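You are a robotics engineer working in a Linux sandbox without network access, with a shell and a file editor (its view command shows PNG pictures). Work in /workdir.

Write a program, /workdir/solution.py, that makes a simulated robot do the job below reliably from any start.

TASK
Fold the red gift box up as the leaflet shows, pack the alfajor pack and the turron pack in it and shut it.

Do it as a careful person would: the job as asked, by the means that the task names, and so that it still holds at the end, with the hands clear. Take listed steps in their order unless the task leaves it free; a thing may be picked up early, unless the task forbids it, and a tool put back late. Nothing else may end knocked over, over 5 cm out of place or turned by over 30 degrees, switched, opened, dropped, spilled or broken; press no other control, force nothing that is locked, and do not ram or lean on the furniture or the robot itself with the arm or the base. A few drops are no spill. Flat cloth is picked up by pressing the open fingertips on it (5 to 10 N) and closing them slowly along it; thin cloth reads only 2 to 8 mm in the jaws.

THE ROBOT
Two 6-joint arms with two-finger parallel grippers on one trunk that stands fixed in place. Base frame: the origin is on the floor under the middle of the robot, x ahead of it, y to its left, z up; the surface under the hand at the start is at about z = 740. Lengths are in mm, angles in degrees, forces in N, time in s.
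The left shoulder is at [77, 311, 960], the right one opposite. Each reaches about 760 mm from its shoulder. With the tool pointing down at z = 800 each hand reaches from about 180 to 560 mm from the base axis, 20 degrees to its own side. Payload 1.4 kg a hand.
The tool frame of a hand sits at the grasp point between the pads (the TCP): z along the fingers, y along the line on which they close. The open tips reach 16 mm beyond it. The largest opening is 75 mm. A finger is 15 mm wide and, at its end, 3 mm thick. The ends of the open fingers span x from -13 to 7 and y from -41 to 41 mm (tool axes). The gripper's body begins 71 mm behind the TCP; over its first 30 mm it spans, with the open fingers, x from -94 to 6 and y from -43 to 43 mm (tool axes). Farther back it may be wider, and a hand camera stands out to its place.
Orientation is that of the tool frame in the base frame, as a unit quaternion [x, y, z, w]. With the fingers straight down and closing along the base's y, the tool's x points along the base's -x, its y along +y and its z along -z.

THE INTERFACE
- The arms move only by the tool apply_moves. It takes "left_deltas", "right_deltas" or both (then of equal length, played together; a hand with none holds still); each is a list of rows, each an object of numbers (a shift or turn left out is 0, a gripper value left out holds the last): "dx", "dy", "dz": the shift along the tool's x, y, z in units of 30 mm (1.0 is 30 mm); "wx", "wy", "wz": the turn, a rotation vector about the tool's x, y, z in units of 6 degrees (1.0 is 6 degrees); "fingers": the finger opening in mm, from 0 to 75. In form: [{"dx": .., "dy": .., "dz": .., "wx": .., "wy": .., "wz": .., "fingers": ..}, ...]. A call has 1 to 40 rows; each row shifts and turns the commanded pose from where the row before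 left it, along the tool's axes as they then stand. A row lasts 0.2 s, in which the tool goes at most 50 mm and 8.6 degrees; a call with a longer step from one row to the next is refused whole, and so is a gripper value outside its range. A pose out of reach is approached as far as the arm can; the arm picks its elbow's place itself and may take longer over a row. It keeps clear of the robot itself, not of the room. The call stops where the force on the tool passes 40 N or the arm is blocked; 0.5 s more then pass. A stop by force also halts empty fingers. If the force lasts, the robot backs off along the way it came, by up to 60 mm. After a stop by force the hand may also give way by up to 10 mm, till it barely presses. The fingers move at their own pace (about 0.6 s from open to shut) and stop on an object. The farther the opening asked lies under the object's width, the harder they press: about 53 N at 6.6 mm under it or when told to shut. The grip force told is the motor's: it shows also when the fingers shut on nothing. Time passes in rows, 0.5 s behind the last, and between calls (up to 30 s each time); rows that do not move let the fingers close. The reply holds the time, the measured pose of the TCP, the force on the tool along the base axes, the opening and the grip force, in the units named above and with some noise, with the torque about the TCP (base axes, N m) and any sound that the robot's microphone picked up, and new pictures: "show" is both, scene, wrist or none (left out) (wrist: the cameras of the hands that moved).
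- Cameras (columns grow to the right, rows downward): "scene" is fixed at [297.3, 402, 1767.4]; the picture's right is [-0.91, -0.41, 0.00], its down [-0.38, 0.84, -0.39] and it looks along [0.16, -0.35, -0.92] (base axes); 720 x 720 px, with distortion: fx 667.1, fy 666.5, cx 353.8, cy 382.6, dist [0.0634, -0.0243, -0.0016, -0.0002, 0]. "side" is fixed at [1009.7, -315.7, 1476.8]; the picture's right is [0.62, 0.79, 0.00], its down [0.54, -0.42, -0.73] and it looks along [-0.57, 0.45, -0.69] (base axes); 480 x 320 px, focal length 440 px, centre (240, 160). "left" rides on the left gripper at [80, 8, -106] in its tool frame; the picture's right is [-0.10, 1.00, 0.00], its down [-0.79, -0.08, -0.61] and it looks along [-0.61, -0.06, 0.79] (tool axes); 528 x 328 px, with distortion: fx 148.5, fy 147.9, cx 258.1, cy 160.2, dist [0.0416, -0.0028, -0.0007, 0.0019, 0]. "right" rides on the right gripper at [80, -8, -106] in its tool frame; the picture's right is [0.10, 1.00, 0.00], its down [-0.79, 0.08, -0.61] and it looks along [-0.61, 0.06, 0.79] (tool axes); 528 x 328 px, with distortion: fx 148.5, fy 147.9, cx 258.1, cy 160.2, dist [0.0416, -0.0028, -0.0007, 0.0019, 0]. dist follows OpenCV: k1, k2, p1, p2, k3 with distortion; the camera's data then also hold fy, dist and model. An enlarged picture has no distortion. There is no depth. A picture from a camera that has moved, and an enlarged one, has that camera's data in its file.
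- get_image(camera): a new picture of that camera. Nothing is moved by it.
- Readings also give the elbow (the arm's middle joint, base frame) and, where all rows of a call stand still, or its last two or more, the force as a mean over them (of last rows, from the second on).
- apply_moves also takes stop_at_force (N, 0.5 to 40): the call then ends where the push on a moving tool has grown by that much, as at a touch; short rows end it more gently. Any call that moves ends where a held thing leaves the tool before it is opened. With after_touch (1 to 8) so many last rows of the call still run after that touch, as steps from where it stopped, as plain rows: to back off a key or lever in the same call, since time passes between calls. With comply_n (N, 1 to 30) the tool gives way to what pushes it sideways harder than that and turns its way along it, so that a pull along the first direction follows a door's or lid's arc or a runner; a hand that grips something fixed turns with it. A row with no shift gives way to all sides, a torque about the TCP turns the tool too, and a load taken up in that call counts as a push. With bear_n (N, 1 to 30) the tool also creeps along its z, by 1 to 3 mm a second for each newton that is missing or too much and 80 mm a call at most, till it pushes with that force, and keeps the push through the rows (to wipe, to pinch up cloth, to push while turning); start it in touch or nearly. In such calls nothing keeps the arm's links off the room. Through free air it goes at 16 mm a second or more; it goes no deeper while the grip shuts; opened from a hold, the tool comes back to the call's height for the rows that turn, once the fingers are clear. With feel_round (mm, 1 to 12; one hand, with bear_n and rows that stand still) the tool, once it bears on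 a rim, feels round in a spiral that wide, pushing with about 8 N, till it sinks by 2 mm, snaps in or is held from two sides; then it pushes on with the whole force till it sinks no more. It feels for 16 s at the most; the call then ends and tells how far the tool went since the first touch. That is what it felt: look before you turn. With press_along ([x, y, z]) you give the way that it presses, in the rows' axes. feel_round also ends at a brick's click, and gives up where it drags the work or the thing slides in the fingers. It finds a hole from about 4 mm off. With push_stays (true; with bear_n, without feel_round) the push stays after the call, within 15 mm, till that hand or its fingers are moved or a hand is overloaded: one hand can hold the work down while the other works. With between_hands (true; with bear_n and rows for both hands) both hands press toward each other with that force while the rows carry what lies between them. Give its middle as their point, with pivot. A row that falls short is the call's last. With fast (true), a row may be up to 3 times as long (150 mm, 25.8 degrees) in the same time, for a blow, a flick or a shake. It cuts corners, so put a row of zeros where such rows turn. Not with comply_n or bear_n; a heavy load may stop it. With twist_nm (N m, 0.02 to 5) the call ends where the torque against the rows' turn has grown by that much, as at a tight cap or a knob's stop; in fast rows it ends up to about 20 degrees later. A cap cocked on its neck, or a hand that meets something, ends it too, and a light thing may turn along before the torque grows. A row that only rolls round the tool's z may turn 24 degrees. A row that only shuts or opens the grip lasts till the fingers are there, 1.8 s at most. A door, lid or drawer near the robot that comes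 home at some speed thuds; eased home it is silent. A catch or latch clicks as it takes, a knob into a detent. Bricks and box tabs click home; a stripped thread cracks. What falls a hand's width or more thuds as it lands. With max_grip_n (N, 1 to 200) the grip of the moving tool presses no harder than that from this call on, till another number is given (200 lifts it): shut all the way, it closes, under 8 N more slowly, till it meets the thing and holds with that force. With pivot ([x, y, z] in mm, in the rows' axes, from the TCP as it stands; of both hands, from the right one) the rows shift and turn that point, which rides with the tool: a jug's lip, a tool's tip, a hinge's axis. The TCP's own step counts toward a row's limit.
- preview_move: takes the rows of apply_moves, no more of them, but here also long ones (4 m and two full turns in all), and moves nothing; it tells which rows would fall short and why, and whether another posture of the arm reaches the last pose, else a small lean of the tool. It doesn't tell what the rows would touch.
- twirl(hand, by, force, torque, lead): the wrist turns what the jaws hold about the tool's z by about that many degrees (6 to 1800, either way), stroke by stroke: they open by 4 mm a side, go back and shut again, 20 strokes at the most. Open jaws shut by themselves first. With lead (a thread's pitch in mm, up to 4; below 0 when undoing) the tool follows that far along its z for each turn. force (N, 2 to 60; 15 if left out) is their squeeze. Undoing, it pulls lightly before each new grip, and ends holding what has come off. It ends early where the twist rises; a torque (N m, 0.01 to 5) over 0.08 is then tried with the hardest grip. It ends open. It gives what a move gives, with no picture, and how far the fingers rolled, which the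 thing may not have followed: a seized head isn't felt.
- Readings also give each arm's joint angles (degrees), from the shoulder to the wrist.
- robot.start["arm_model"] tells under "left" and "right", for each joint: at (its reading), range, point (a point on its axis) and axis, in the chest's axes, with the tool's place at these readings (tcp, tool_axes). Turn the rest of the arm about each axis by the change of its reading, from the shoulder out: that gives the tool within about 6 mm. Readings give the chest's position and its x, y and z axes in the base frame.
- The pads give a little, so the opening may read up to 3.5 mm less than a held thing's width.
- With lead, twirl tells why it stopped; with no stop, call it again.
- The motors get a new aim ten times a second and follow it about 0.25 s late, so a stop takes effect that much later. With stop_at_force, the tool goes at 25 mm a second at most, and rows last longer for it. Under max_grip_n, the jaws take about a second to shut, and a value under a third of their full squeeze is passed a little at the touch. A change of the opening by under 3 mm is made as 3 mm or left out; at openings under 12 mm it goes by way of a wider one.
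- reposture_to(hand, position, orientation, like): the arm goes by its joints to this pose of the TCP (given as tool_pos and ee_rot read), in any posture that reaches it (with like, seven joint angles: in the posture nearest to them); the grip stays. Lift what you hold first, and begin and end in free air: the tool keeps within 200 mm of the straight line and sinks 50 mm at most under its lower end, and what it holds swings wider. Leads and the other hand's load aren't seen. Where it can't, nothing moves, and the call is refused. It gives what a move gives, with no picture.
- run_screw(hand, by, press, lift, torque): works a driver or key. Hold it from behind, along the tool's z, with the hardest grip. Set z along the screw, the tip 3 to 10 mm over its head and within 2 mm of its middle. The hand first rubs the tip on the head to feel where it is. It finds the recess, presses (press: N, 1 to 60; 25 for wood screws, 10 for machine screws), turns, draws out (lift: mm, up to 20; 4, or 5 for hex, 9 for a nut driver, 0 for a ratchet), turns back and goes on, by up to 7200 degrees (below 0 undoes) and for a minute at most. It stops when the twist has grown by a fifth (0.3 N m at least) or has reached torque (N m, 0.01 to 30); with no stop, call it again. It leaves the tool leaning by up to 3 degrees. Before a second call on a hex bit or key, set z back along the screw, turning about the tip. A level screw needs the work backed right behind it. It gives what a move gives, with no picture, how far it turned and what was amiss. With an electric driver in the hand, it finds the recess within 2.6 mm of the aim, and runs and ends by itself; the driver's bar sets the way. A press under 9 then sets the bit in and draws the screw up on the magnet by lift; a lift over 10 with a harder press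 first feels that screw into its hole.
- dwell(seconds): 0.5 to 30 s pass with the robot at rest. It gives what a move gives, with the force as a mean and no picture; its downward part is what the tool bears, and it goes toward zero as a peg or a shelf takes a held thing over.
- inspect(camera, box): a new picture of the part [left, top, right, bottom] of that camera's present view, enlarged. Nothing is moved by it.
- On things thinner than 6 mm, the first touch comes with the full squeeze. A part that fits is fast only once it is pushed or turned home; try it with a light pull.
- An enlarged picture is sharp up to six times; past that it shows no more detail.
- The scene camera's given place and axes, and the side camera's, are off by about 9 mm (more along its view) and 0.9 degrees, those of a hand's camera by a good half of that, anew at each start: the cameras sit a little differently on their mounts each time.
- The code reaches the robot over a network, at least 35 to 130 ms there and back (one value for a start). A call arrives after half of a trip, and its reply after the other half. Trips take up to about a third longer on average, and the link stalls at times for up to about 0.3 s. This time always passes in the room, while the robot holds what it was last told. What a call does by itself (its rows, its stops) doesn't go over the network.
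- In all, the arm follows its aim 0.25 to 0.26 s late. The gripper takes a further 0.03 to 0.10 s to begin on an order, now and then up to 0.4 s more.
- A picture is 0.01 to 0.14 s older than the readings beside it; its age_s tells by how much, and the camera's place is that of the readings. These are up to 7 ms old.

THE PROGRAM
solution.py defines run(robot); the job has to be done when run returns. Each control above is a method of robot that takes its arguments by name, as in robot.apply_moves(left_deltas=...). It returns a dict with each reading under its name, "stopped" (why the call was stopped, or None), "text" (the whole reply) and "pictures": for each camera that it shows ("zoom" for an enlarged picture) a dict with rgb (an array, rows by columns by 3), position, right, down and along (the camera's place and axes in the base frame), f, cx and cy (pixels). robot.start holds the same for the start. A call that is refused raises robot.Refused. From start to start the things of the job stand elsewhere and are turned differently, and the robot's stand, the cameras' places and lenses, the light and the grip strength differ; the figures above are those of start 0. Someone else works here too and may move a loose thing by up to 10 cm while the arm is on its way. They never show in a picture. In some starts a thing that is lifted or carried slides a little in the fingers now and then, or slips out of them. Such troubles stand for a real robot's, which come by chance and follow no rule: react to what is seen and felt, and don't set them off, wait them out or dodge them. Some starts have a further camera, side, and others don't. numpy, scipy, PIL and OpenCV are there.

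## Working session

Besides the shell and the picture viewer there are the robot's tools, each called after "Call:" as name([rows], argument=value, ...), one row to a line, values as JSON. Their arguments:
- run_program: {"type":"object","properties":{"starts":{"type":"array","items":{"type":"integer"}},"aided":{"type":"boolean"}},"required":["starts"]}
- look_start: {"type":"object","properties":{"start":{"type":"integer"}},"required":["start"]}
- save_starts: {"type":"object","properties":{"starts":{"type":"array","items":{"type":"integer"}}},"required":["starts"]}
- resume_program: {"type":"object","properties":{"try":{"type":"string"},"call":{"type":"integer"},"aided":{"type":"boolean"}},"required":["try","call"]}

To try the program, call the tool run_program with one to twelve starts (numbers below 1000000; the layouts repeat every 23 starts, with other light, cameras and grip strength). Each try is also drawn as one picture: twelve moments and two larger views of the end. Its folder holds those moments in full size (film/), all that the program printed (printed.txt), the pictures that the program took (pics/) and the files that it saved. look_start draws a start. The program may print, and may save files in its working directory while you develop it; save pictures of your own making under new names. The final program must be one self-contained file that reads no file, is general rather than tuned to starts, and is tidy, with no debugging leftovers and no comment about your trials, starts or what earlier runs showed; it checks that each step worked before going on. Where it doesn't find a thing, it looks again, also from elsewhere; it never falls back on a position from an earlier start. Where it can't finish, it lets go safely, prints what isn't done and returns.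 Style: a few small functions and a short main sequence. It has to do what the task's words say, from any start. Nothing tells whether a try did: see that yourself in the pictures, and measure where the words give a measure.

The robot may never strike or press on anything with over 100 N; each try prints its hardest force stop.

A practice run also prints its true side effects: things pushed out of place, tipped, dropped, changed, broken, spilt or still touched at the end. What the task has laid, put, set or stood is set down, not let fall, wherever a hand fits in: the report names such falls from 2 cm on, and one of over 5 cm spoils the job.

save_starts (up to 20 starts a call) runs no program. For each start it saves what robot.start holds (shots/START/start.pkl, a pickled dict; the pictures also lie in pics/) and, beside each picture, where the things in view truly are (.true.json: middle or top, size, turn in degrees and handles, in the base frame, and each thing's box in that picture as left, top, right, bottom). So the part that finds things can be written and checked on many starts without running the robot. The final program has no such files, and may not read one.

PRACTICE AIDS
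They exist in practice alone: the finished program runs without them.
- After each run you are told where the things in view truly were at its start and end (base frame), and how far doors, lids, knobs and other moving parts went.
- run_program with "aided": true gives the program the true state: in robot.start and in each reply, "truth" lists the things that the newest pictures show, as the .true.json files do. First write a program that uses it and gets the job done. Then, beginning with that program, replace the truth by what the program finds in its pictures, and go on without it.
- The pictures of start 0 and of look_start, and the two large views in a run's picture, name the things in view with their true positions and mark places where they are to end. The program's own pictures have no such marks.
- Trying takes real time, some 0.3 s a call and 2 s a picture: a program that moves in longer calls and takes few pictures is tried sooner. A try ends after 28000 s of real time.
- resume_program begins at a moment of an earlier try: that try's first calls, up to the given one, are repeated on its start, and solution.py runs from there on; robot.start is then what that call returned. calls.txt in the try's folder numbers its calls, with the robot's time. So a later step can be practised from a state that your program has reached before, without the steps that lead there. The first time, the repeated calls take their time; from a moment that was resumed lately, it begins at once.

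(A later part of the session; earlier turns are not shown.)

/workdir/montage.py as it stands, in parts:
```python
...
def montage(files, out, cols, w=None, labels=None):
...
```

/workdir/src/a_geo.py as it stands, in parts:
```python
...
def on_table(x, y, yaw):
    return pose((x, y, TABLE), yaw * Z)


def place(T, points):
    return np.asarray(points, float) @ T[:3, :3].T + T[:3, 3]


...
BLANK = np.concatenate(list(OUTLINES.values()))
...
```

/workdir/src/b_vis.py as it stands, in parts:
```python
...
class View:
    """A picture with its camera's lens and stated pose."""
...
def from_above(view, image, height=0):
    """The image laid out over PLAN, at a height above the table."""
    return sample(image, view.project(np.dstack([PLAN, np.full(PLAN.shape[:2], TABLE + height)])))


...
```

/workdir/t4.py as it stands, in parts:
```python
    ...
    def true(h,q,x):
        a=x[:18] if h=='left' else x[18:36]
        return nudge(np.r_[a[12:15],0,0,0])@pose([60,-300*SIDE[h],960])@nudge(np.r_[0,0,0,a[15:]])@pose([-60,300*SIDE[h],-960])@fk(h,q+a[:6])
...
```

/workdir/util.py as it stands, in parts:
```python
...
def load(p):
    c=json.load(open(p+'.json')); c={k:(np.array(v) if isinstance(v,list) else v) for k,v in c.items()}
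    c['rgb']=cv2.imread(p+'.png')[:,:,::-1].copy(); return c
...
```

```bash
cd /workdir && cat src/b_vis.py && cat lib0.py
```

```text
# ---------------------------------------------------------------- seeing

class View:
    """A picture with its camera's lens and stated pose."""

    def __init__(self, picture):
        self.rgb = cv2.GaussianBlur(np.asarray(picture["rgb"], np.float32), (0, 0), 0.6)
        r, g, b = np.moveaxis(self.rgb, 2, 0)
        self.red = (r - g) / (r + g + 20)
        self.warm = (r - b) / (r + b + 20)
        self.focal = np.array([picture["f"], picture.get("fy", picture["f"])])
        self.centre = np.array([picture["cx"], picture["cy"]])
        self.dist = picture.get("dist", np.zeros(5))
        self.pose = pose(picture["position"])
        self.pose[:3, :3] = Rotation.from_matrix(np.c_[picture["right"], picture["down"], picture["along"]]).as_matrix()

    def project(self, points):
        d = (np.asarray(points, float) - self.pose[:3, 3]) @ self.pose[:3, :3]
        x, y = np.moveaxis(d[..., :2] / np.maximum(d[..., 2:], 1), -1, 0)
        k1, k2, p1, p2, k3 = self.dist
        r2 = np.minimum(x * x + y * y, 6)
        k = 1 + k1 * r2 + k2 * r2 ** 2 + k3 * r2 ** 3
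        bent = [x * k + 2 * p1 * x * y + p2 * (r2 + 2 * x * x), y * k + p1 * (r2 + 2 * y * y) + 2 * p2 * x * y]
        return self.centre + self.focal * np.stack(bent, -1)

    def cover(self, frames):
        """The pixels that the card would cover."""
        mask = np.zeros(self.red.shape, np.float32)
        for name, outline in OUTLINES.items():
            ring = np.linspace(outline, np.roll(outline, -1, 0), 6, axis=1).reshape(-1, 3)
            pixels = np.clip(self.project(face(self, frames[name], ring)), -2000, 2000)
            cv2.fillPoly(mask, [np.int32(pixels * 16)], 1, shift=4)
        return mask


def sample(image, pixels):
    return map_coordinates(image, [pixels[..., 1], pixels[..., 0]], order=1, cval=np.nan)


def face(view, frame, points):
    """Points of a panel, on the face that the camera sees."""
    normal = frame[:3, 2]
    return place(frame, points) + normal * CARD / 2 * np.sign((view.pose[:3, 3] - place(frame, points[0])) @ normal)


def rim_points(outline, spacing=5):
    """Points along a panel's edges, each with the way along the edge and the way out of the panel."""
    rows = []
    for a, b in zip(outline, np.roll(outline, -1, 0)):
        along, out = unit(b - a), np.cross(unit(b - a), Z)
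        out *= np.sign(out @ (a - outline.mean(0)))
        rows += [(a + along * s, along, out) for s in np.arange(3, np.linalg.norm(b - a) - 2.9, spacing)]
    return np.array(rows)


RIMS = {name: rim_points(outline) for name, outline in OUTLINES.items()}


def rim_pixels(view, frames, shift=None):
    """The picture's places of all rim points; shift moves them a millimetre along (1) or out of (2) their edge."""
    return view.project(np.concatenate(
        [face(view, frames[name], rim[:, 0] + (rim[:, shift] if shift else 0)) for name, rim in RIMS.items()]))


def find_edges(view, frames, reach):
    """For the rim points on the card's silhouette: where red ends, looking across the edge by reach pixels."""
    at = rim_pixels(view, frames)
    across = (rim_pixels(view, frames, 1) - at)[:, ::-1] * (1, -1)
    across /= np.linalg.norm(across, axis=1, keepdims=True) + 1e-9
    across *= np.sign(((rim_pixels(view, frames, 2) - at) * across).sum(1, keepdims=True))
    cover = view.cover(frames)
    free = (sample(cover, at + 2.5 * across) < 0.2) & (sample(cover, at + 5 * across) < 0.2)
    offsets = np.arange(-reach - 2, reach + 2.1, 0.5)
    line = at[:, None] + offsets[:, None] * across[:, None]
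    red, warm = sample(view.red, line), sample(view.warm, line)
    drop = np.nan_to_num(red[:, :-8] - red[:, 8:]) * (red[:, :-8] > 0.25) * (red[:, 8:] < 0.25) * (warm[:, 8:] > 0.06)
    window = drop.argmax(1)[:, None] + np.arange(8)
    slope = np.take_along_axis(np.nan_to_num(red[:, :-1] - red[:, 1:]), window, 1).clip(1e-4) ** 2
    found = ((offsets[window] + 0.25) * slope).sum(1) / slope.sum(1)
    return at + found[:, None] * across, across, free & (drop.max(1) > 0.15)


def fit_edges(views, model, x, spread, reaches=(14, 7, 3, 2)):
    """Adjust x, held near its start by spread, till the card's outline fits the views.

    model(x) gives the panels' frames and may set the views' poses. Returns x and the edge points that fit in each view.
    """
    def misses(x):
        frames = model(x)
        return [((rim_pixels(view, frames) - at) * across).sum(1)[ok] for view, (at, across, ok) in zip(views, edges)]

    start = np.array(x, float)
    for reach in reaches:
        frames = model(x)
        edges = [find_edges(view, frames, reach) for view in views]
        soft = reach / 5

        def cost(x):
            miss = np.concatenate(misses(x))
            return np.r_[np.sign(miss) * soft * np.sqrt(np.log1p((miss / soft) ** 2)), (x - start) / spread]

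        x = least_squares(cost, x, x_scale=spread, max_nfev=12).x
    return x, [int((abs(miss) < 1).sum()) for miss in misses(x)]


GRID = 4.0
PLAN = np.stack(np.meshgrid(np.arange(0, 1000, GRID), np.arange(-600, 700, GRID), indexing="ij"), -1)


def from_above(view, image, height=0):
    """The image laid out over PLAN, at a height above the table."""
    return sample(image, view.project(np.dstack([PLAN, np.full(PLAN.shape[:2], TABLE + height)])))


def best_match(evidence, outlines, yaws):
    """The pose on the table at which the outlines hold the most evidence, and its mean there."""
    best = (-np.inf, None)
    for yaw in yaws:
        shape = np.zeros((161, 161), np.float32)
        for outline in outlines:
            cv2.fillPoly(shape, [np.int32(place(pose(turn=yaw * Z), outline)[:, 1::-1] / GRID + 80.5)], 1)
        score = fftconvolve(evidence, shape[::-1, ::-1], "same") / shape.sum()
        if score.max() > best[0]:
            best = (score.max(), on_table(*PLAN[np.unravel_index(score.argmax(), score.shape)], yaw))
    return best[1], best[0]


def find_blank(view, yaws=range(0, 360, 4)):
    """The flat blank's pose as this view has it, and the camera's true pose beside it."""
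    red = np.nan_to_num(from_above(view, view.red))
    box, _ = best_match(np.where(red > 0.28, 1.0, np.where(red > 0.03, -1.0, 0.0)), OUTLINES.values(), yaws)
    frames, stated = fold(box, {}), view.pose

    def model(x):
        view.pose = stated @ pose(x[:3], x[3:])
        return frames

    _, (points,) = fit_edges([view], model, np.zeros(6), np.array([30, 30, 30, 6, 6, 6]))
    seen, view.pose = view.pose, stated
    return (box, seen) if points > 80 else (None, None)
import numpy as np, json, pickle
from scipy.spatial.transform import Rotation as Rot
np.set_printoptions(precision=1,suppress=True,linewidth=200)
def unit(v):
    v=np.asarray(v,float); return v/np.linalg.norm(v)
def frame(z,x=None,y=None):
    z=unit(z)
    if x is not None:
        x=unit(x-z*(z@x)); return np.c_[x,np.cross(z,x),z]
    y=unit(y-z*(z@y)); return np.c_[np.cross(y,z),y,z]
def rotv(v): return Rot.from_rotvec(v,degrees=True).as_matrix()
def proj(c,P):
    d=np.asarray(P,float)-c['position']; z=d@c['along']
    return np.stack([c['cx']+c['f']*(d@c['right'])/z,c['cy']+c['f']*(d@c['down'])/z],-1)
LOG=open('log.txt','w')
def log(*a): print(*a,file=LOG,flush=True)
REC=open('rec.jsonl','w')
class Rec:
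    def __init__(s,robot): s._r=robot; s.start=robot.start; s.Refused=robot.Refused
    def __getattr__(s,n):
        def f(**kw):
            r=getattr(s._r,n)(**kw)
            REC.write(json.dumps([n,kw,{k:v for k,v in r.items() if k!='pictures'}],default=lambda o:np.asarray(o).tolist())+'\n'); REC.flush()
            return r
        return f
class Bot:
    def __init__(s,robot):
        s.robot=Rec(robot); s.r=robot.start; s.cmd={h:s.meas(h) for h in ('left','right')}; s.T={}; s.see(s.r); s.cams=dict(robot.start['pictures'])
    def see(s,r):
        for t in r.get('truth') or []: s.T[t['name'].replace('red gift box ','')]=t
    def meas(s,h): return np.array(s.r[h+'_tool_pos'],float),Rot.from_quat(s.r[h+'_ee_rot']).as_matrix()
    def rows(s,h,way,mm,deg):
        p,R=s.cmd[h]; out=[]
        for w in way:
            q,Q=w[0],w[1]; rv=Rot.from_matrix(R.T@Q).as_rotvec(degrees=True)
            n=max(1,int(np.ceil(max(np.linalg.norm(q-p)/mm,np.linalg.norm(rv)/deg))))
            for k in range(n):
                d=(R@rotv(rv*k/n)).T@(q-p)/n/30; t=rv/n/6
                row=dict(dx=d[0],dy=d[1],dz=d[2],wx=t[0],wy=t[1],wz=t[2])
                if len(w)>2: row['fingers']=w[2]
                out.append({a:float(b) for a,b in row.items()})
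            p,R=q,Q
        s.cmd[h]=(p,R); return out
    def move(s,h,way,mm=30,deg=8,**kw):
        for w in way:
            if margin(h,w[0],w[1])<0: log('UNREACHABLE',h,w[0],ik(h,w[0],w[1]))
        rows=s.rows(h,way,mm,deg)
        for i in range(0,len(rows),40):
            s.r=s.robot.apply_moves(**{h+'_deltas':rows[i:i+40]},**kw); s.see(s.r)
            if s.r['stopped']:
                log('STOP',h,s.r['stopped']); s.cmd[h]=s.meas(h); break
        if 'short' in s.r['text']: log([l for l in s.r['text'].split('\n') if 'short' in l])
        if 'sound' in s.r['text'].lower() or 'click' in s.r['text']: log([l for l in s.r['text'].split('\n') if 'sound' in l.lower() or 'click' in l])
        return s.r
    def jump(s,h,p,R,**kw):
        s.r=s.robot.reposture_to(hand=h,position=[float(v) for v in p],orientation=[float(v) for v in Rot.from_matrix(R).as_quat()],**kw); s.cmd[h]=(np.array(p,float),R)
    def state(s,h,tag=''):
        p,R=s.meas(h); c,C=s.cmd[h]
        log(tag,h,s.r['clock'],'p',p,'err',p-c,Rot.from_matrix(R@C.T).as_rotvec(degrees=True),'F',s.r[h+'_contact_force'],'w',s.r[h+'_gripper_width'],'q',s.r[h+'_joint angles'])
    def zoom(s,cam,p,mm):
        c=s.cams[cam]; u,v=proj(c,p); h=c['f']*mm/((p-c['position'])@c['along']); H,W=c['rgb'].shape[:2]
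        r=s.robot.inspect(camera=cam,box=[int(max(0,u-h)),int(max(0,v-h)),int(min(W,u+h)),int(min(H,v+h))]); s.see(r)
        log('   truth',{t['name'].replace('red gift box ',''):t['now'] if 'now' in t else (t['centre'],t['yaw'],t['tilt']) for t in r.get('truth') or [] if abs(t.get('now',0))>0.5 or t['name']=='red gift box'})
        return r
    def box(s):
        b=s.T['red gift box']; return np.array([*b['centre'][:2],740.]),rotv([0,0,b['yaw']])
import time
def touch(b,h,d,dist,f=4,mm=1.5):
    p,R=b.cmd[h]; d=np.array(d,float)
    r=b.move(h,[(p+d*dist,R)],mm=mm,stop_at_force=f)
    b.state(h,'touch'); F=-np.array(r[h+'_contact_force'])@d
    return b.meas(h)[0]-d*0.2*max(F,0)
SIDE={'left':-1,'right':1}
QLO=np.array([-148,-88,2,-88,2,-118.]); QHI=np.array([173,118,175,88,178,118.])
def ik(h,p,R):
    s=SIDE[h]; W=p-R@[44,0,166.3]-[60,-300*s,960]; az=np.degrees(np.arctan2(W[1],W[0]))
    pitch,roll,spin=Rot.from_matrix(rotv([0,0,-az])@R).as_euler('YXZ',degrees=True); pitch=(pitch+30)%360-30
    r=np.hypot(W[0],W[1])-20-74*np.sin(np.radians(pitch)); z=W[2]-74*np.cos(np.radians(pitch)); d=np.hypot(r,z)
    c=(d*d-264**2-252.24**2)/(2*264*252.24)
    if abs(c)>1: return None
    e=np.arccos(c); q2=np.degrees(np.arctan2(r,z)-np.arctan2(252.24*np.sin(e),264+252.24*c)); q4=np.degrees(e)+13.76
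    return np.array([s*az,q2,q4,pitch-q2-q4,90+s*roll,s*spin])
def links(h,q):
    s=SIDE[h]; R=rotv([0,0,s*q[0]]); P=[np.array([60,-300*s,960.])]; Rs=[R]
    p=P[0]+R@[20,0,0]
    for v,d in (([0,q[1],0],[0,0,264]),([0,q[2],0],[-60,0,245]),([0,q[3],0],[0,0,74]),([s*(q[4]-90),0,0],[0,0,0]),([0,0,s*q[5]],[44,0,166.3])):
        R=R@rotv(v); P.append(p); Rs.append(R); p=p+R@d
    return p,R,np.array(P),Rs
def margin(h,p,R):
    q=ik(h,p,R)
    return -99 if q is None else min((q-QLO).min(),(QHI-q).min(),q[2]-30)
def wristgap(L,Rr):
    t=np.linspace(0,1,6)[:,None]; A=[]
    for h,w in (('left',L),('right',Rr)):
        P=links(h,ik(h,w[0],w[1]))[2]; A.append(P[3]+(P[4]-P[3])*t)
    return np.linalg.norm(A[0][:,None]-A[1][None],axis=2).min()
```

```bash
cd /workdir && cat exp.py && cat t4.py && nproc && free -g
```

```text
def goto(b,h,p,R,fingers=None,**kw):
    q0,q1=ik(h,*b.cmd[h]),ik(h,p,R); n=1
    while True:
        W=[links(h,q0+(q1-q0)*k/n)[:2] for k in range(n+1)]
        if max(max(np.linalg.norm(u[0]-v[0])/90,Rot.from_matrix(u[1].T@v[1]).magnitude()/np.radians(18)) for u,v in zip(W,W[1:]))<1: break
        n+=1
    return b.move(h,[w+((fingers,) if fingers is not None else ()) for w in W[1:]+W[-1:]],mm=150,deg=25,fast=True,**kw)
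def run(robot):
    b=Bot(robot); o,B=b.box(); Z=np.array([0,0,1.]); rng=np.random.default_rng(3); out=[]
    park={h:(np.array([220,-s*480,980.]),rotv([0,0,-s*50])@np.diag([-1,1,-1.])) for h,s in SIDE.items()}
    for h in SIDE: goto(b,h,*park[h])
    mid=o+B@[0,50,0]
    for h,s in SIDE.items():
        k=0
        while k<14:
            R=rotv([*(rng.uniform(-40,40,2)+[15*s,-12]),0])@rotv([0,0,rng.uniform(-110,110)+s*35])@np.diag([-1,1,-1.])
            g=o+B@[rng.uniform(-100,100),rng.uniform(-80,150),0]; p=g+[0,0,rng.uniform(110,190)]
            al=R@[-.61,0,.79]; cam=p+R@[80,0,-106]
            if al[2]>-.6 or np.linalg.norm(cam-al*(cam[2]-740)/al[2]-mid)>130 or margin(h,p,R)<5 or R[2,2]>-.68 or p[0]>600: continue
            low=np.array([*p[:2],778.])
            if k%3==2 and (margin(h,low-Z*40,R)<3 or (low+R@[-95,0,-50])[2]<800 or (low+R@[100,0,-110])[2]<800): continue
            t0=b.r['clock']; r=goto(b,h,p,R,fingers=(75,35,0)[k%3],show='wrist'); b.state(h,f'{r["clock"]-t0:.1f}')
            out.append((h,'pic',{k_:v for k_,v in r.items() if k_!='pictures'},r['pictures'][h]))
            if k%3==2:
                b.move(h,[(low,R)],mm=40); touch(b,h,-Z,40,mm=3); out.append((h,'touch',b.r,None))
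                b.move(h,[(b.cmd[h][0]-Z*8,R)]*3); out.append((h,'press',b.r,None)); b.state(h,'press')
                b.move(h,[(p,R)],mm=45)
            k+=1
        t0=b.r['clock']; b.jump(h,*park[h]); log('jump',b.r['clock']-t0)
    r=robot.get_image(camera='scene'); out.append(('','scene',r,r['pictures']['scene']))
    pickle.dump((o,B,robot.start,out),open('cal.pkl','wb'))
src=open('t3.py').read().split("for S in")[0]; exec(src)
TIPS=np.array([[x,y,16] for x in(-5,7) for y in(-2.5,2.5)])
for S in (18,13,0):
    res=pickle.load(open(f'cal{S}.pkl','rb'))
    qq=lambda h,r: ik(h,*(lambda t:(t[:3,3],t[:3,:3]))(tool(h,r)))
    P=[(h,qq(h,r),np.linalg.inv(tool(h,r))@T,C,seg,Bt,r) for h,kind,r,T,C,seg,Bt,ex in res if kind=='pic' and ex[0]>160 ]
    def true(h,q,x):
        a=x[:18] if h=='left' else x[18:36]
        return nudge(np.r_[a[12:15],0,0,0])@pose([60,-300*SIDE[h],960])@nudge(np.r_[0,0,0,a[15:]])@pose([-60,300*SIDE[h],-960])@fk(h,q+a[:6])
    def f(x,show=False):
        out=[]
        for (h,q,M,C,seg,Bt,r) in P:
            a=x[:18] if h=='left' else x[18:36]; d=x[36+3*seg:39+3*seg]
            E=np.linalg.inv(true(h,q,x)@M@nudge(a[6:12]))@Bt@nudge([d[0],d[1],0,0,0,d[2]])@C
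            out.append(np.r_[E[:3,3],Rot.from_matrix(E[:3,:3]).as_rotvec(degrees=True)*4])
        if show: return np.array(out)
        return np.r_[np.ravel(out),x[:36]*np.tile([.3]*6+[.15]*3+[1]*3+[.1]*3+[.5]*3,2),x[36:]*1.0]
    r=least_squares(f,np.zeros(36+27),loss='cauchy'); x=r.x
    print(S,'\n  L',r.x[:18],'\n  R',r.x[18:36])
    for h,kind,r,T,C,seg,Bt,ex in res:
        if kind in('touch','press'):
            t=true(h,qq(h,r),x); n=tool(h,r); print(h,kind,'tip z model',place(t,TIPS)[:,2].min().round(1),'nominal',place(n,TIPS)[:,2].min().round(1),'F',r[h+'_contact_force'],'shift',(t[:3,3]-n[:3,3]).round(1),Rot.from_matrix(t[:3,:3]@n[:3,:3].T).as_rotvec(degrees=True).round(1),end='\n' if kind=='press' else ' | ')
2
               total        used        free      shared  buff/cache   available
Mem:               3           0           3           0           0           3
Swap:              0           0           0
```

View /workdir/start0/pics/000_scene.png

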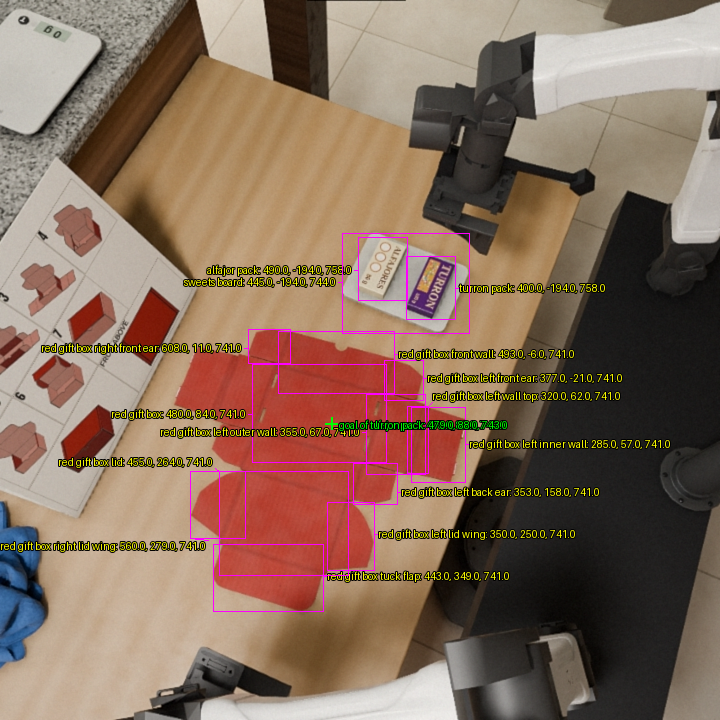

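```bash
cd /workdir && ls v | head -80; python3 -c "
import json
d=json.load(open('shots/0/pics/000_scene.true.json'))
for t in d['things']: print(t)
"; cat t3.py; cat t6.py; cat montage.py util.py; ls runs; cat runs/019_start0/calls.txt | head -5
```

```text
a.png
b.png
{'name': 'red gift box', 'centre': [480.0, 84.0, 741.0], 'size': [186.0, 118.0, 3.0], 'yaw': 8.0, 'tilt': 0, 'foot_top_z': [740.0, 743.0], 'box': [252, 364, 386, 462]}
{'name': 'alfajor pack', 'centre': [490.0, -194.0, 758.0], 'size': [105.0, 48.0, 20.0], 'yaw': 90.0, 'tilt': 0, 'foot_top_z': [748.0, 768.0], 'box': [358, 237, 407, 300]}
{'name': 'red gift box inside', 'top': [479.0, 88.0, 743.0], 'size': [142.0, 91.0], 'yaw': 8.0}
{'name': 'turron pack', 'centre': [400.0, -194.0, 758.0], 'size': [105.0, 48.0, 20.0], 'yaw': 90.0, 'tilt': 0, 'foot_top_z': [748.0, 768.0], 'box': [406, 256, 455, 319]}
{'name': 'sweets board', 'centre': [445.0, -194.0, 744.0], 'size': [140.0, 190.0, 8.0], 'yaw': 90.0, 'tilt': 0, 'foot_top_z': [740.0, 748.0], 'box': [342, 233, 469, 333]}
{'name': 'red gift box tuck flap', 'centre': [443.0, 349.0, 741.0], 'handles': [[440.0, 370.0, 741.0]], 'moves': 'turns', 'axis': [0.99, 0.14, 0.0], 'pivot': [447.0, 321.0, 741.0], 'now': -0.0, 'shut_open': [90.0, 0.0], 'box': [213, 544, 323, 611]}
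{'name': 'red gift box left front ear', 'centre': [377.0, -21.0, 741.0], 'handles': [[356.0, -20.0, 741.0]], 'moves': 'turns', 'axis': [-0.14, 0.99, 0.0], 'pivot': [404.0, -19.0, 741.0], 'now': -0.0, 'shut_open': [90.0, 0.0], 'box': [384, 360, 423, 400]}
{'name': 'red gift box front wall', 'centre': [493.0, -6.0, 741.0], 'moves': 'turns', 'axis': [-0.99, -0.14, 0.0], 'pivot': [488.0, 26.0, 741.0], 'now': 0.0, 'shut_open': [90.0, 0.0], 'box': [278, 331, 394, 393]}
{'name': 'red gift box left lid wing', 'centre': [350.0, 250.0, 741.0], 'handles': [[325.0, 259.0, 741.0]], 'moves': 'turns', 'axis': [-0.14, 0.99, 0.0], 'pivot': [374.0, 251.0, 741.0], 'now': 0.0, 'shut_open': [90.0, 0.0], 'box': [327, 502, 374, 570]}
{'name': 'red gift box lid', 'centre': [455.0, 264.0, 741.0], 'moves': 'turns', 'axis': [0.99, 0.14, 0.0], 'pivot': [463.0, 207.0, 741.0], 'now': -0.0, 'shut_open': [90.0, 0.0], 'box': [219, 471, 348, 575]}
{'name': 'red gift box left inner wall', 'centre': [285.0, 57.0, 741.0], 'handles': [[261.0, 54.0, 741.0]], 'moves': 'turns', 'axis': [-0.14, 0.99, 0.0], 'pivot': [316.0, 62.0, 741.0], 'now': 0.0, 'shut_open': [90.0, 0.0], 'box': [411, 407, 465, 482]}
{'name': 'red gift box left wall top', 'centre': [320.0, 62.0, 741.0], 'moves': 'turns', 'axis': [-0.14, 0.99, 0.0], 'pivot': [323.0, 63.0, 741.0], 'now': 0.0, 'shut_open': [90.0, 0.0], 'box': [407, 406, 428, 473]}
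{'name': 'red gift box left outer wall', 'centre': [355.0, 67.0, 741.0], 'moves': 'turns', 'axis': [-0.14, 0.99, 0.0], 'pivot': [388.0, 72.0, 741.0], 'now': -0.0, 'shut_open': [90.0, 0.0], 'box': [366, 394, 425, 474]}
{'name': 'red gift box right lid wing', 'centre': [560.0, 279.0, 741.0], 'handles': [[582.0, 294.0, 741.0]], 'moves': 'turns', 'axis': [0.14, -0.99, 0.0], 'pivot': [537.0, 274.0, 741.0], 'now': 0.0, 'shut_open': [90.0, 0.0], 'box': [190, 471, 245, 538]}
{'name': 'red gift box right front ear', 'centre': [608.0, 11.0, 741.0], 'handles': [[627.0, 18.0, 741.0]], 'moves': 'turns', 'axis': [0.14, -0.99, 0.0], 'pivot': [582.0, 5.0, 741.0], 'now': -0.0, 'shut_open': [90.0, 0.0], 'box': [248, 329, 290, 363]}
{'name': 'red gift box left back ear', 'centre': [353.0, 158.0, 741.0], 'handles': [[333.0, 151.0, 741.0]], 'moves': 'turns', 'axis': [-0.14, 0.99, 0.0], 'pivot': [378.0, 163.0, 741.0], 'now': 0.0, 'shut_open': [90.0, 0.0], 'box': [353, 463, 397, 504]}
import pickle,sys
exec(open('lib0.py').read().replace("open('log.txt','w')","None").replace("open('rec.jsonl','w')","None"))
from vis import *
np.set_printoptions(precision=2,suppress=True,linewidth=220)
def tool(h,r): return pose(r[h+'_tool_pos'],Rot.from_quat(r[h+'_ee_rot']).as_matrix())
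def fk(h,q): return pose(*links(h,q)[:2])
def grav(h,q):
    # torque of lumped masses about each joint (Nm)
    def U(q):
        p,R,P,Rs=links(h,q); return 9.81e-3*(1.0*(P[1][2]+P[2][2])/2+1.0*(P[2][2]+P[3][2])/2+.5*P[3][2]+.4*P[4][2]+.8*(p+R@[-30,0,-100])[2])
    return np.array([-(U(q+np.eye(6)[i]*.01)-U(q))/np.radians(.01) for i in range(6)])
for S in (0,18,13):
    res=pickle.load(open(f'cal{S}.pkl','rb'))
    P=[(h,ik(h,*(lambda t:(t[:3,3],t[:3,:3]))(tool(h,r))),np.linalg.inv(tool(h,r))@T,C,seg,Bt,r) for h,kind,r,T,C,seg,Bt,ex in res if kind=='pic' and ex[0]>120]
    G=[grav(p[0],p[1]) for p in P]
    for flex in (0,1):
        def f(x,show=False):
            out=[]
            for (h,q,M,C,seg,Bt,r),g in zip(P,G):
                a=x[:12] if h=='left' else x[12:24]
                T=fk(h,q+a[:6]+flex*x[24:30]*g)@M@nudge(a[6:]); d=x[30+3*seg:33+3*seg]
                E=np.linalg.inv(T)@Bt@nudge([d[0],d[1],0,0,0,d[2]])@C
                out.append(np.r_[E[:3,3],Rot.from_matrix(E[:3,:3]).as_rotvec(degrees=True)*4])
            if show: return np.array(out)
            return np.r_[np.ravel(out),x[:24]*.05,x[24:30]*.05,x[30:]*1.5]
        r=least_squares(f,np.zeros(30+27)); e=f(r.x,True)
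        print(S,flex,'rms',e.std(0),'\n  L',r.x[:12],'\n  R',r.x[12:24],'\n  flex',r.x[24:30],'mean g',np.mean(G,0))
import pickle,json,time
exec(open('src/a_geo.py').read()+open('src/b_vis.py').read())
np.set_printoptions(precision=1,suppress=True,linewidth=200)
exec(open('lib0.py').read().split("SIDE={")[1].join(["from scipy.spatial.transform import Rotation as Rot\nrotv=lambda v:pose(turn=v)[:3,:3]\nSIDE={",""]))
zs=[]
for N in list(range(23))+[41,64]:
    s=pickle.load(open(f'shots/{N}/start.pkl','rb')); v=View(s['pictures']['scene']); t0=time.time(); box,seen=find_blank(v)
    Bc=v.pose@inv(seen)@box; zs.append(Bc[2,3])
    e=[links(h,np.delete(s[h+'_joint angles'],2))[0]-s[h+'_tool_pos'] for h in SIDE]
    print(N,Bc[:3,3],round(yaw_of(Bc)),round(time.time()-t0,1),s['chest position'],abs(np.array(e)).max().round(1),s['left_tool_pos'],s['right_tool_pos'])
print(np.mean(zs),np.std(zs))
import sys, cv2, numpy as np
def montage(files, out, cols, w=None, labels=None):
    ims=[cv2.imread(f) if isinstance(f,str) else f for f in files]
    if w: ims=[cv2.resize(i,(w,int(i.shape[0]*w/i.shape[1])),interpolation=cv2.INTER_AREA if w<i.shape[1] else cv2.INTER_CUBIC) for i in ims]
    H=max(i.shape[0] for i in ims); W=max(i.shape[1] for i in ims)
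    rows=(len(ims)+cols-1)//cols
    M=np.zeros((rows*H,cols*W,3),np.uint8)
    for k,i in enumerate(ims):
        i=i.copy()
        if labels: cv2.putText(i,str(labels[k]),(4,16),0,0.5,(0,255,255),1)
        M[k//cols*H:k//cols*H+i.shape[0],k%cols*W:k%cols*W+i.shape[1]]=i
    cv2.imwrite(out,M)
if __name__=='__main__':
    out,cols,w=sys.argv[1],int(sys.argv[2]),int(sys.argv[3])
    montage(sys.argv[4:],out,cols,w,[f.split('/')[-1][:-4] for f in sys.argv[4:]])
import json, numpy as np, cv2
def load(p):
    c=json.load(open(p+'.json')); c={k:(np.array(v) if isinstance(v,list) else v) for k,v in c.items()}
    c['rgb']=cv2.imread(p+'.png')[:,:,::-1].copy(); return c
def proj(c,P):
    d=np.asarray(P,float)-c['position']; z=d@c['along']; x=d@c['right']/z; y=d@c['down']/z
    if 'dist' in c:
        k1,k2,p1,p2,k3=c['dist']; r2=x*x+y*y; s=1+k1*r2+k2*r2*r2+k3*r2**3
        x,y=x*s+2*p1*x*y+p2*(r2+2*x*x), y*s+p1*(r2+2*y*y)+2*p2*x*y
    return np.stack([c['cx']+c['f']*x,c['cy']+c.get('fy',c['f'])*y],-1)
def rect(c,o,yaw,x0,x1,y0,y1,s,z=743):
    X,Y=np.meshgrid(np.arange(x0,x1,1/s),np.arange(y1,y0,-1/s)); a=np.radians(yaw)
    P=np.stack([o[0]+X*np.cos(a)-Y*np.sin(a),o[1]+X*np.sin(a)+Y*np.cos(a),X*0+z],-1)
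    uv=proj(c,P).astype(np.float32)
    return cv2.remap(c['rgb'],uv[...,0],uv[...,1],cv2.INTER_CUBIC)
003_start6
004_start0
005_start0
006_start18
007_start18
009_start18
009_start41
009_start64
010_start18
010_start41
010_start64
011_start18
011_start41
012_start18
012_start41
013_start0
014_start0
015_start18
015_start41
015_start64
016_start41
017_start41
018_start41
019_start0
019_start13
019_start18
1 1.4 s apply_moves
2 3.1 s apply_moves
3 4.8 s apply_moves
4 6.6 s apply_moves
5 8.8 s apply_moves
```

```bash
cd /workdir && grep -v touch runs/019_start0/log.txt | cut -c1-170 | head -24; python3 -c "import mujoco" ; python3 - <<'E'
import json
L=[json.loads(l) for l in open('runs/019_start0/rec.jsonl')]
print(L[3][2]['text']); print(L[3][2].keys())
import glob
seen=set()
for f in glob.glob('runs/*/rec.jsonl'):
    for l in open(f):
        n,kw,r=json.loads(l)
        for t in r.get('text','').split('\n'):
            k=''.join(c for c in t[:45] if not c.isdigit() and c not in '.-,')
            if k not in seen and not t.startswith(('left_','right_','clock','chest')): seen.add(k); print(t[:260])
E
```

```text
1.7 left 4.8 p [408.8 187.  903.7] err [-0.1  1.   1.1] [ 0.1 -0.3 -0.3] F [-0.8, -0.4, 0.1] w 75.0 q [2.8, 36.1, 0.0, 82.7, 67.5, 58.7, 14.6]
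1.8 left 6.6 p [398.7 154.5 872.9] err [-0.   0.5 -0.5] [ 0.1  0.1 -0.1] F [0.6, 0.2, 0.3] w 35.0 q [33.8, 25.1, 0.0, 101.0, 43.7, 112.0, -7.6]
2.2 left 8.8 p [458.9  81.9 877.5] err [ 0.1  0.6 -0.3] [ 0.2 -0.2 -0.2] F [0.2, 0.2, -0.1] w 0.0 q [17.8, 24.2, 0.0, 108.7, 18.5, 74.6, 76.6]
STOP left stopped in row 8 (left hand): the force on the tool changed by as much as was asked; the commanded pose now lies on the row's line, as far along as the tool got
press left 13.5 p [460.9  77.7 759.5] err [ 1.8 -2.9  6. ] [-1.2 -0.5 -0.3] F [-2.8, 2.2, 7.1] w 0.0 q [17.9, 41.7, 0.0, 114.6, -5.9, 73.6, 77.2]
3.0 left 17.8 p [435.7  75.5 867.1] err [-1.  -0.5 -0.9] [0.4 0.3 0.3] F [-0.3, -0.8, -0.8] w 74.8 q [48.5, 39.2, 0.0, 91.6, 41.9, 127.2, -66.4]
1.2 left 19.0 p [446.  152.2 861.5] err [-0.7  0.5 -1.4] [0.7 0.6 0.2] F [-1.3, -0.3, -0.1] w 34.8 q [35.2, 35.7, 0.0, 91.8, 46.3, 115.2, -51.7]
2.2 left 21.2 p [369.3 175.7 884.9] err [ 0.7 -0.2  0.2] [ 0.6  0.3 -0. ] F [-0.2, -0.2, -0.2] w 0.0 q [11.2, 22.9, 0.0, 101.2, 53.9, 74.6, 25.1]
STOP left stopped in row 9 (left hand): the force on the tool changed by as much as was asked; the commanded pose now lies on the row's line, as far along as the tool got
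press left 26.0 p [365.5 176.  758.6] err [-0.8 -0.4  6.2] [-0.8  0.5  0.4] F [3.5, 4.0, 15.9] w 0.0 q [10.6, 37.4, 0.0, 112.5, 28.2, 73.3, 25.0]
2.6 left 29.7 p [460.4  78.2 886.7] err [-0.2  1.1 -0.2] [-0.   0.2 -0. ] F [-0.3, -0.4, 0.9] w 74.5 q [45.5, 33.5, 0.0, 96.9, 35.5, 124.3, -93.2]
1.8 left 31.5 p [493.4 182.4 855.4] err [ 0.2  0.7 -0.2] [ 0.4 -0.1  0.1] F [0.0, -0.5, -0.4] w 35.5 q [21.8, 43.2, 0.0, 74.4, 53.0, 100.2, -30.6]
1.6 left 33.1 p [439.2  83.6 870.9] err [ 0.7  0.  -0.3] [ 0.3 -0.1  0. ] F [-0.9, 0.7, -0.1] w 0.0 q [27.2, 48.1, 0.0, 61.0, 71.1, 94.3, 45.7]
STOP left stopped in row 9 (left hand): the force on the tool changed by as much as was asked; the commanded pose now lies on the row's line, as far along as the tool got
press left 37.7 p [438.5  83.9 759. ] err [0.  0.3 6.2] [-0.3  0.1  0.1] F [1.8, 0.3, 11.9] w 0.0 q [27.0, 55.7, 0.0, 73.4, 51.0, 93.7, 45.6]
1.4 left 40.3 p [390.5  80.1 852.8] err [ 0.4  1.3 -0.4] [ 0.1 -0.  -0.4] F [1.6, -0.5, -1.1] w 75.0 q [21.2, 47.1, 0.0, 73.7, 75.2, 74.9, 82.8]
1.0 left 41.3 p [456.7  90.7 881.2] err [-0.2  0.3 -0.8] [-0.1 -0.1  0.2] F [-2.5, 0.0, -0.2] w 35.0 q [20.6, 51.9, 0.0, 53.7, 81.5, 85.6, 82.6]
1.9 left 43.2 p [456.7 151.4 864.8] err [ 0.1  1.4 -0.9] [-0.1  0.4  0.1] F [0.1, 0.0, 0.1] w 0.0 q [25.9, 48.4, 0.0, 63.4, 68.7, 101.7, -7.6]
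STOP left stopped in row 9 (left hand): the force on the tool changed by as much as was asked; the commanded pose now lies on the row's line, as far along as the tool got
press left 48.0 p [457.2 151.8 756.7] err [-0.2  0.9  6.1] [ 0.5 -0.   0.1] F [-0.6, -1.9, 11.3] w 0.0 q [26.0, 57.0, 0.0, 73.2, 50.2, 102.4, -7.5]
1.2 left 50.6 p [421.7 112.3 855.5] err [ 0.1  1.4 -1.4] [-0.1  0.2 -0.3] F [1.1, 0.0, 0.2] w 74.8 q [27.2, 35.7, 0.0, 85.2, 51.5, 95.8, 25.2]
1.3 left 51.9 p [456.7 199.5 913.7] err [ 0.3  1.7 -1.2] [-0.4 -0.1 -0.3] F [-1.3, -1.4, 0.0] w 34.8 q [1.9, 38.0, 0.0, 73.9, 67.6, 68.0, 38.4]
jump 1.3999999999999986
2.6 right 55.9 p [441.   26.8 902. ] err [ 0.5 -3.5 -1. ] [-0.3  0.1 -0.1] F [-1.3, -0.7, 0.2] w 75.0 q [30.1, 43.8, 0.0, 67.6, 51.1, 69.5, 54.6]
clock: 6.6
left_tool_pos: [398.7, 154.5, 872.9]
left_ee_rot: [0.331, 0.92, 0.166, 0.128]
left_contact_force: [0.6, 0.2, 0.3]
left_wrist_torque: [0.02, 0.04, -0.04]
left_gripper_width: 35.0
left_grasp_force: 0.0
left_joint angles: [33.8, 25.1, 0.0, 101.0, 43.7, 112.0, -7.6]
left_elbow: [170.0, 226.1, 1198.9]
right_tool_pos: [220.2, -479.7, 979.3]
right_ee_rot: [0.423, 0.906, -0.002, -0.001]
right_contact_force: [0.0, -0.9, 0.9]
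right_wrist_torque: [0.01, 0.03, 0.0]
right_gripper_width: 75.0
right_grasp_force: 0.0
right_joint angles: [-48.5, 2.8, 0.0, 101.9, 75.4, 90.2, 1.6]
right_elbow: [82.1, -324.9, 1224.2]
left joints allow a turn about the tool's z of: [110.0, -130.0]
chest position: [-0.1, 0.1, 960.2]
chest axes: [[1.0, 0.0, 0.0], [0.0, 1.0, 0.0], [0.0, 0.0, 1.0]]
dict_keys(['stopped', 'text', 'clock', 'left_tool_pos', 'left_ee_rot', 'left_contact_force', 'left_wrist_torque', 'left_gripper_width', 'left_grasp_force', 'left_joint angles', 'left_elbow', 'right_tool_pos', 'right_ee_rot', 'right_contact_force', 'right_wrist_torque', 'right_gripper_width', 'right_grasp_force', 'right_joint angles', 'right_elbow', "left joints allow a turn about the tool's z of", 'chest position', 'chest axes', 'truth'])
left joints allow a turn about the tool's z of: [80.0, -160.0]
right joints allow a turn about the tool's z of: [140.0, -90.0]
stopped in row 12 (left hand): the force on the tool changed by as much as was asked; the commanded pose now lies on the row's line, as far along as the tool got
stopped in row 10 (right hand): the force on the tool changed by as much as was asked; the commanded pose now lies on the row's line, as far along as the tool got
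3.40 times; it has an f, cx and cy of its own
taken
stops so far: 1, the hardest at 42 N
stopped in row 3 (left hand): the force on the tool passed its limit at 42 N (the readings are from after the stop); the commanded pose is now the measured one
stopped in row 6 (right hand): the force on the tool changed by as much as was asked; the commanded pose now lies on the row's line, as far along as the tool got
right hand out of reach, approached as far as the arm can: row 10 (row 10: the arm can't take that pose from this posture; short by 6.0 mm and 0.0 degrees)
stopped in row 7 (left hand): the held thing left the tool; the commanded pose is now the measured one
left hand would fall short: row 5, 6, 7, 8, 9, 10 (row 5: the arm would meet the other arm; short by 7.0 mm and 0.0 degrees; no clear posture reaches the last pose from here)
left hand would fall short: row 8, 9, 10 (row 8: the arm would meet the robot's body; short by 9.0 mm and 0.0 degrees; no clear posture reaches the last pose from here)
left hand would fall short: row 10 (row 10: joint 2 at its end (1 is at the shoulder); short by 11.0 mm and 0.0 degrees; no clear posture reaches the last pose from here; it does with the tool turned by [2.0, -15.0, 2.0] degrees about the base axes)
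```

```bash
cd /workdir && python3 -c "import mujoco; print(mujoco.__version__)" 2>&1; pip list 2>/dev/null | head -40
```

```text
3.10.0
```

```bash
cd /workdir && cat > t7.py <<'E'
import pickle,json
exec(open('src/a_geo.py').read()+open('src/b_vis.py').read())
from montage import montage
np.set_printoptions(precision=0,suppress=True,linewidth=200)
ims=[]
for N in range(23):
    s=pickle.load(open(f'shots/{N}/start.pkl','rb')); v=View(s['pictures']['scene'])
    T={t['name']:t for t in json.load(open(f'shots/{N}/pics/000_scene.true.json'))['things']}
    b=T['red gift box']; B=on_table(*b['centre'][:2],b['yaw']); P=place(B,BLANK)
    print(N,b['centre'][:2],b['yaw'],'x',P[:,0].min().round(),P[:,0].max().round(),'y',P[:,1].min().round(),P[:,1].max().round(),*[(k[:3],T[k]['centre'][:2],T[k]['yaw']) for k in('sweets board','alfajor pack','turron pack') if k in T])
    im=np.nan_to_num(np.dstack([from_above(v,v.rgb[...,c]) for c in(2,1,0)])).astype(np.uint8)[::-1,::-1].copy()
    for x in (200,400,600,800): im[249-x//4,::4]=255
    for y in (-400,-200,0,200,400,600): im[::4,324-(y+600)//4]=255
    ims.append(im)
montage(ims,'v/a.png',5,None,list(range(23)))
E
python3 t7.py
```

```text
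0 [480.0, 84.0] 8.0 x 247.0 713.0 y -51.0 385.0 ('swe', [445.0, -194.0], 90.0) ('alf', [490.0, -194.0], 90.0) ('tur', [400.0, -194.0], 90.0)
1 [376.0, 114.0] 145.0 x 142.0 593.0 y -165.0 288.0 ('alf', [403.0, -330.0], 36.0) ('tur', [351.0, -257.0], 36.0)
2 [469.0, 257.0] -114.0 x 311.0 764.0 y 27.0 487.0 ('alf', [450.0, -123.0], 161.0) ('tur', [420.0, -208.0], 161.0)
3 [480.0, 198.0] -34.0 x 261.0 712.0 y 27.0 479.0 ('swe', [401.0, -109.0], -51.0) ('alf', [366.0, -137.0], -51.0) ('tur', [436.0, -81.0], -51.0)
4 [465.0, 211.0] -8.0 x 232.0 698.0 y 76.0 512.0 ('alf', [456.0, -183.0], 44.0) ('tur', [394.0, -119.0], 44.0)
5 [436.0, 165.0] -73.0 x 286.0 736.0 y -69.0 399.0 ('alf', [378.0, -213.0], -73.0) ('tur', [464.0, -186.0], -73.0)
6 [442.0, 113.0] -122.0 x 276.0 726.0 y -116.0 334.0 ('swe', [492.0, -308.0], 93.0) ('alf', [537.0, -306.0], 93.0) ('tur', [447.0, -311.0], 93.0)
7 [497.0, 104.0] -3.0 x 267.0 727.0 y -25.0 403.0 ('swe', [512.0, -232.0], 104.0) ('alf', [556.0, -221.0], 104.0) ('tur', [469.0, -243.0], 104.0)
8 [539.0, 106.0] 27.0 x 312.0 766.0 y -55.0 398.0 ('swe', [439.0, -284.0], -134.0) ('alf', [407.0, -253.0], -134.0) ('tur', [471.0, -316.0], -134.0)
9 [462.0, 107.0] -48.0 x 270.0 725.0 y -98.0 354.0 ('alf', [494.0, -148.0], 177.0) ('tur', [488.0, -238.0], 177.0)
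10 [488.0, 144.0] 23.0 x 257.0 719.0 y -13.0 440.0 ('swe', [431.0, -166.0], -153.0) ('alf', [410.0, -126.0], -153.0) ('tur', [452.0, -206.0], -153.0)
11 [354.0, 145.0] -111.0 x 199.0 652.0 y -87.0 377.0 ('alf', [429.0, -187.0], 105.0) ('tur', [342.0, -210.0], 105.0)
12 [461.0, 180.0] 67.0 x 165.0 618.0 y -51.0 411.0 ('swe', [441.0, -213.0], -85.0) ('alf', [396.0, -216.0], -85.0) ('tur', [486.0, -209.0], -85.0)
13 [387.0, 36.0] -50.0 x 200.0 655.0 y -173.0 278.0 ('swe', [362.0, -305.0], -177.0) ('alf', [360.0, -260.0], -177.0) ('tur', [365.0, -350.0], -177.0)
14 [447.0, 143.0] -117.0 x 286.0 739.0 y -84.0 370.0 ('alf', [441.0, -197.0], 179.0) ('tur', [439.0, -287.0], 179.0)
15 [415.0, 187.0] -57.0 x 246.0 698.0 y -33.0 418.0 ('swe', [374.0, -101.0], -149.0) ('alf', [351.0, -62.0], -149.0) ('tur', [397.0, -140.0], -149.0)
16 [484.0, 112.0] -61.0 x 321.0 773.0 y -113.0 337.0 ('swe', [501.0, -252.0], 60.0) ('alf', [540.0, -275.0], 60.0) ('tur', [462.0, -230.0], 60.0)
17 [345.0, 132.0] -22.0 x 114.0 576.0 y -24.0 429.0 ('alf', [337.0, -234.0], -94.0) ('tur', [427.0, -240.0], -94.0)
18 [455.0, 107.0] -83.0 x 321.0 756.0 y -126.0 340.0 ('alf', [542.0, -236.0], 83.0) ('tur', [453.0, -224.0], 83.0)
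19 [421.0, 186.0] -58.0 x 255.0 705.0 y -35.0 415.0 ('swe', [410.0, -254.0], 129.0) ('alf', [445.0, -225.0], 129.0) ('tur', [375.0, -282.0], 129.0)
20 [448.0, 135.0] -121.0 x 283.0 734.0 y -92.0 358.0 ('alf', [521.0, -333.0], -19.0) ('tur', [550.0, -247.0], -19.0)
21 [572.0, 226.0] 65.0 x 278.0 731.0 y -3.0 455.0 ('alf', [553.0, -145.0], 85.0) ('tur', [464.0, -137.0], 85.0)
22 [393.0, 79.0] -51.0 x 208.0 663.0 y -132.0 319.0 ('swe', [388.0, -284.0], -20.0) ('alf', [373.0, -326.0], -20.0) ('tur', [403.0, -242.0], -20.0)
```

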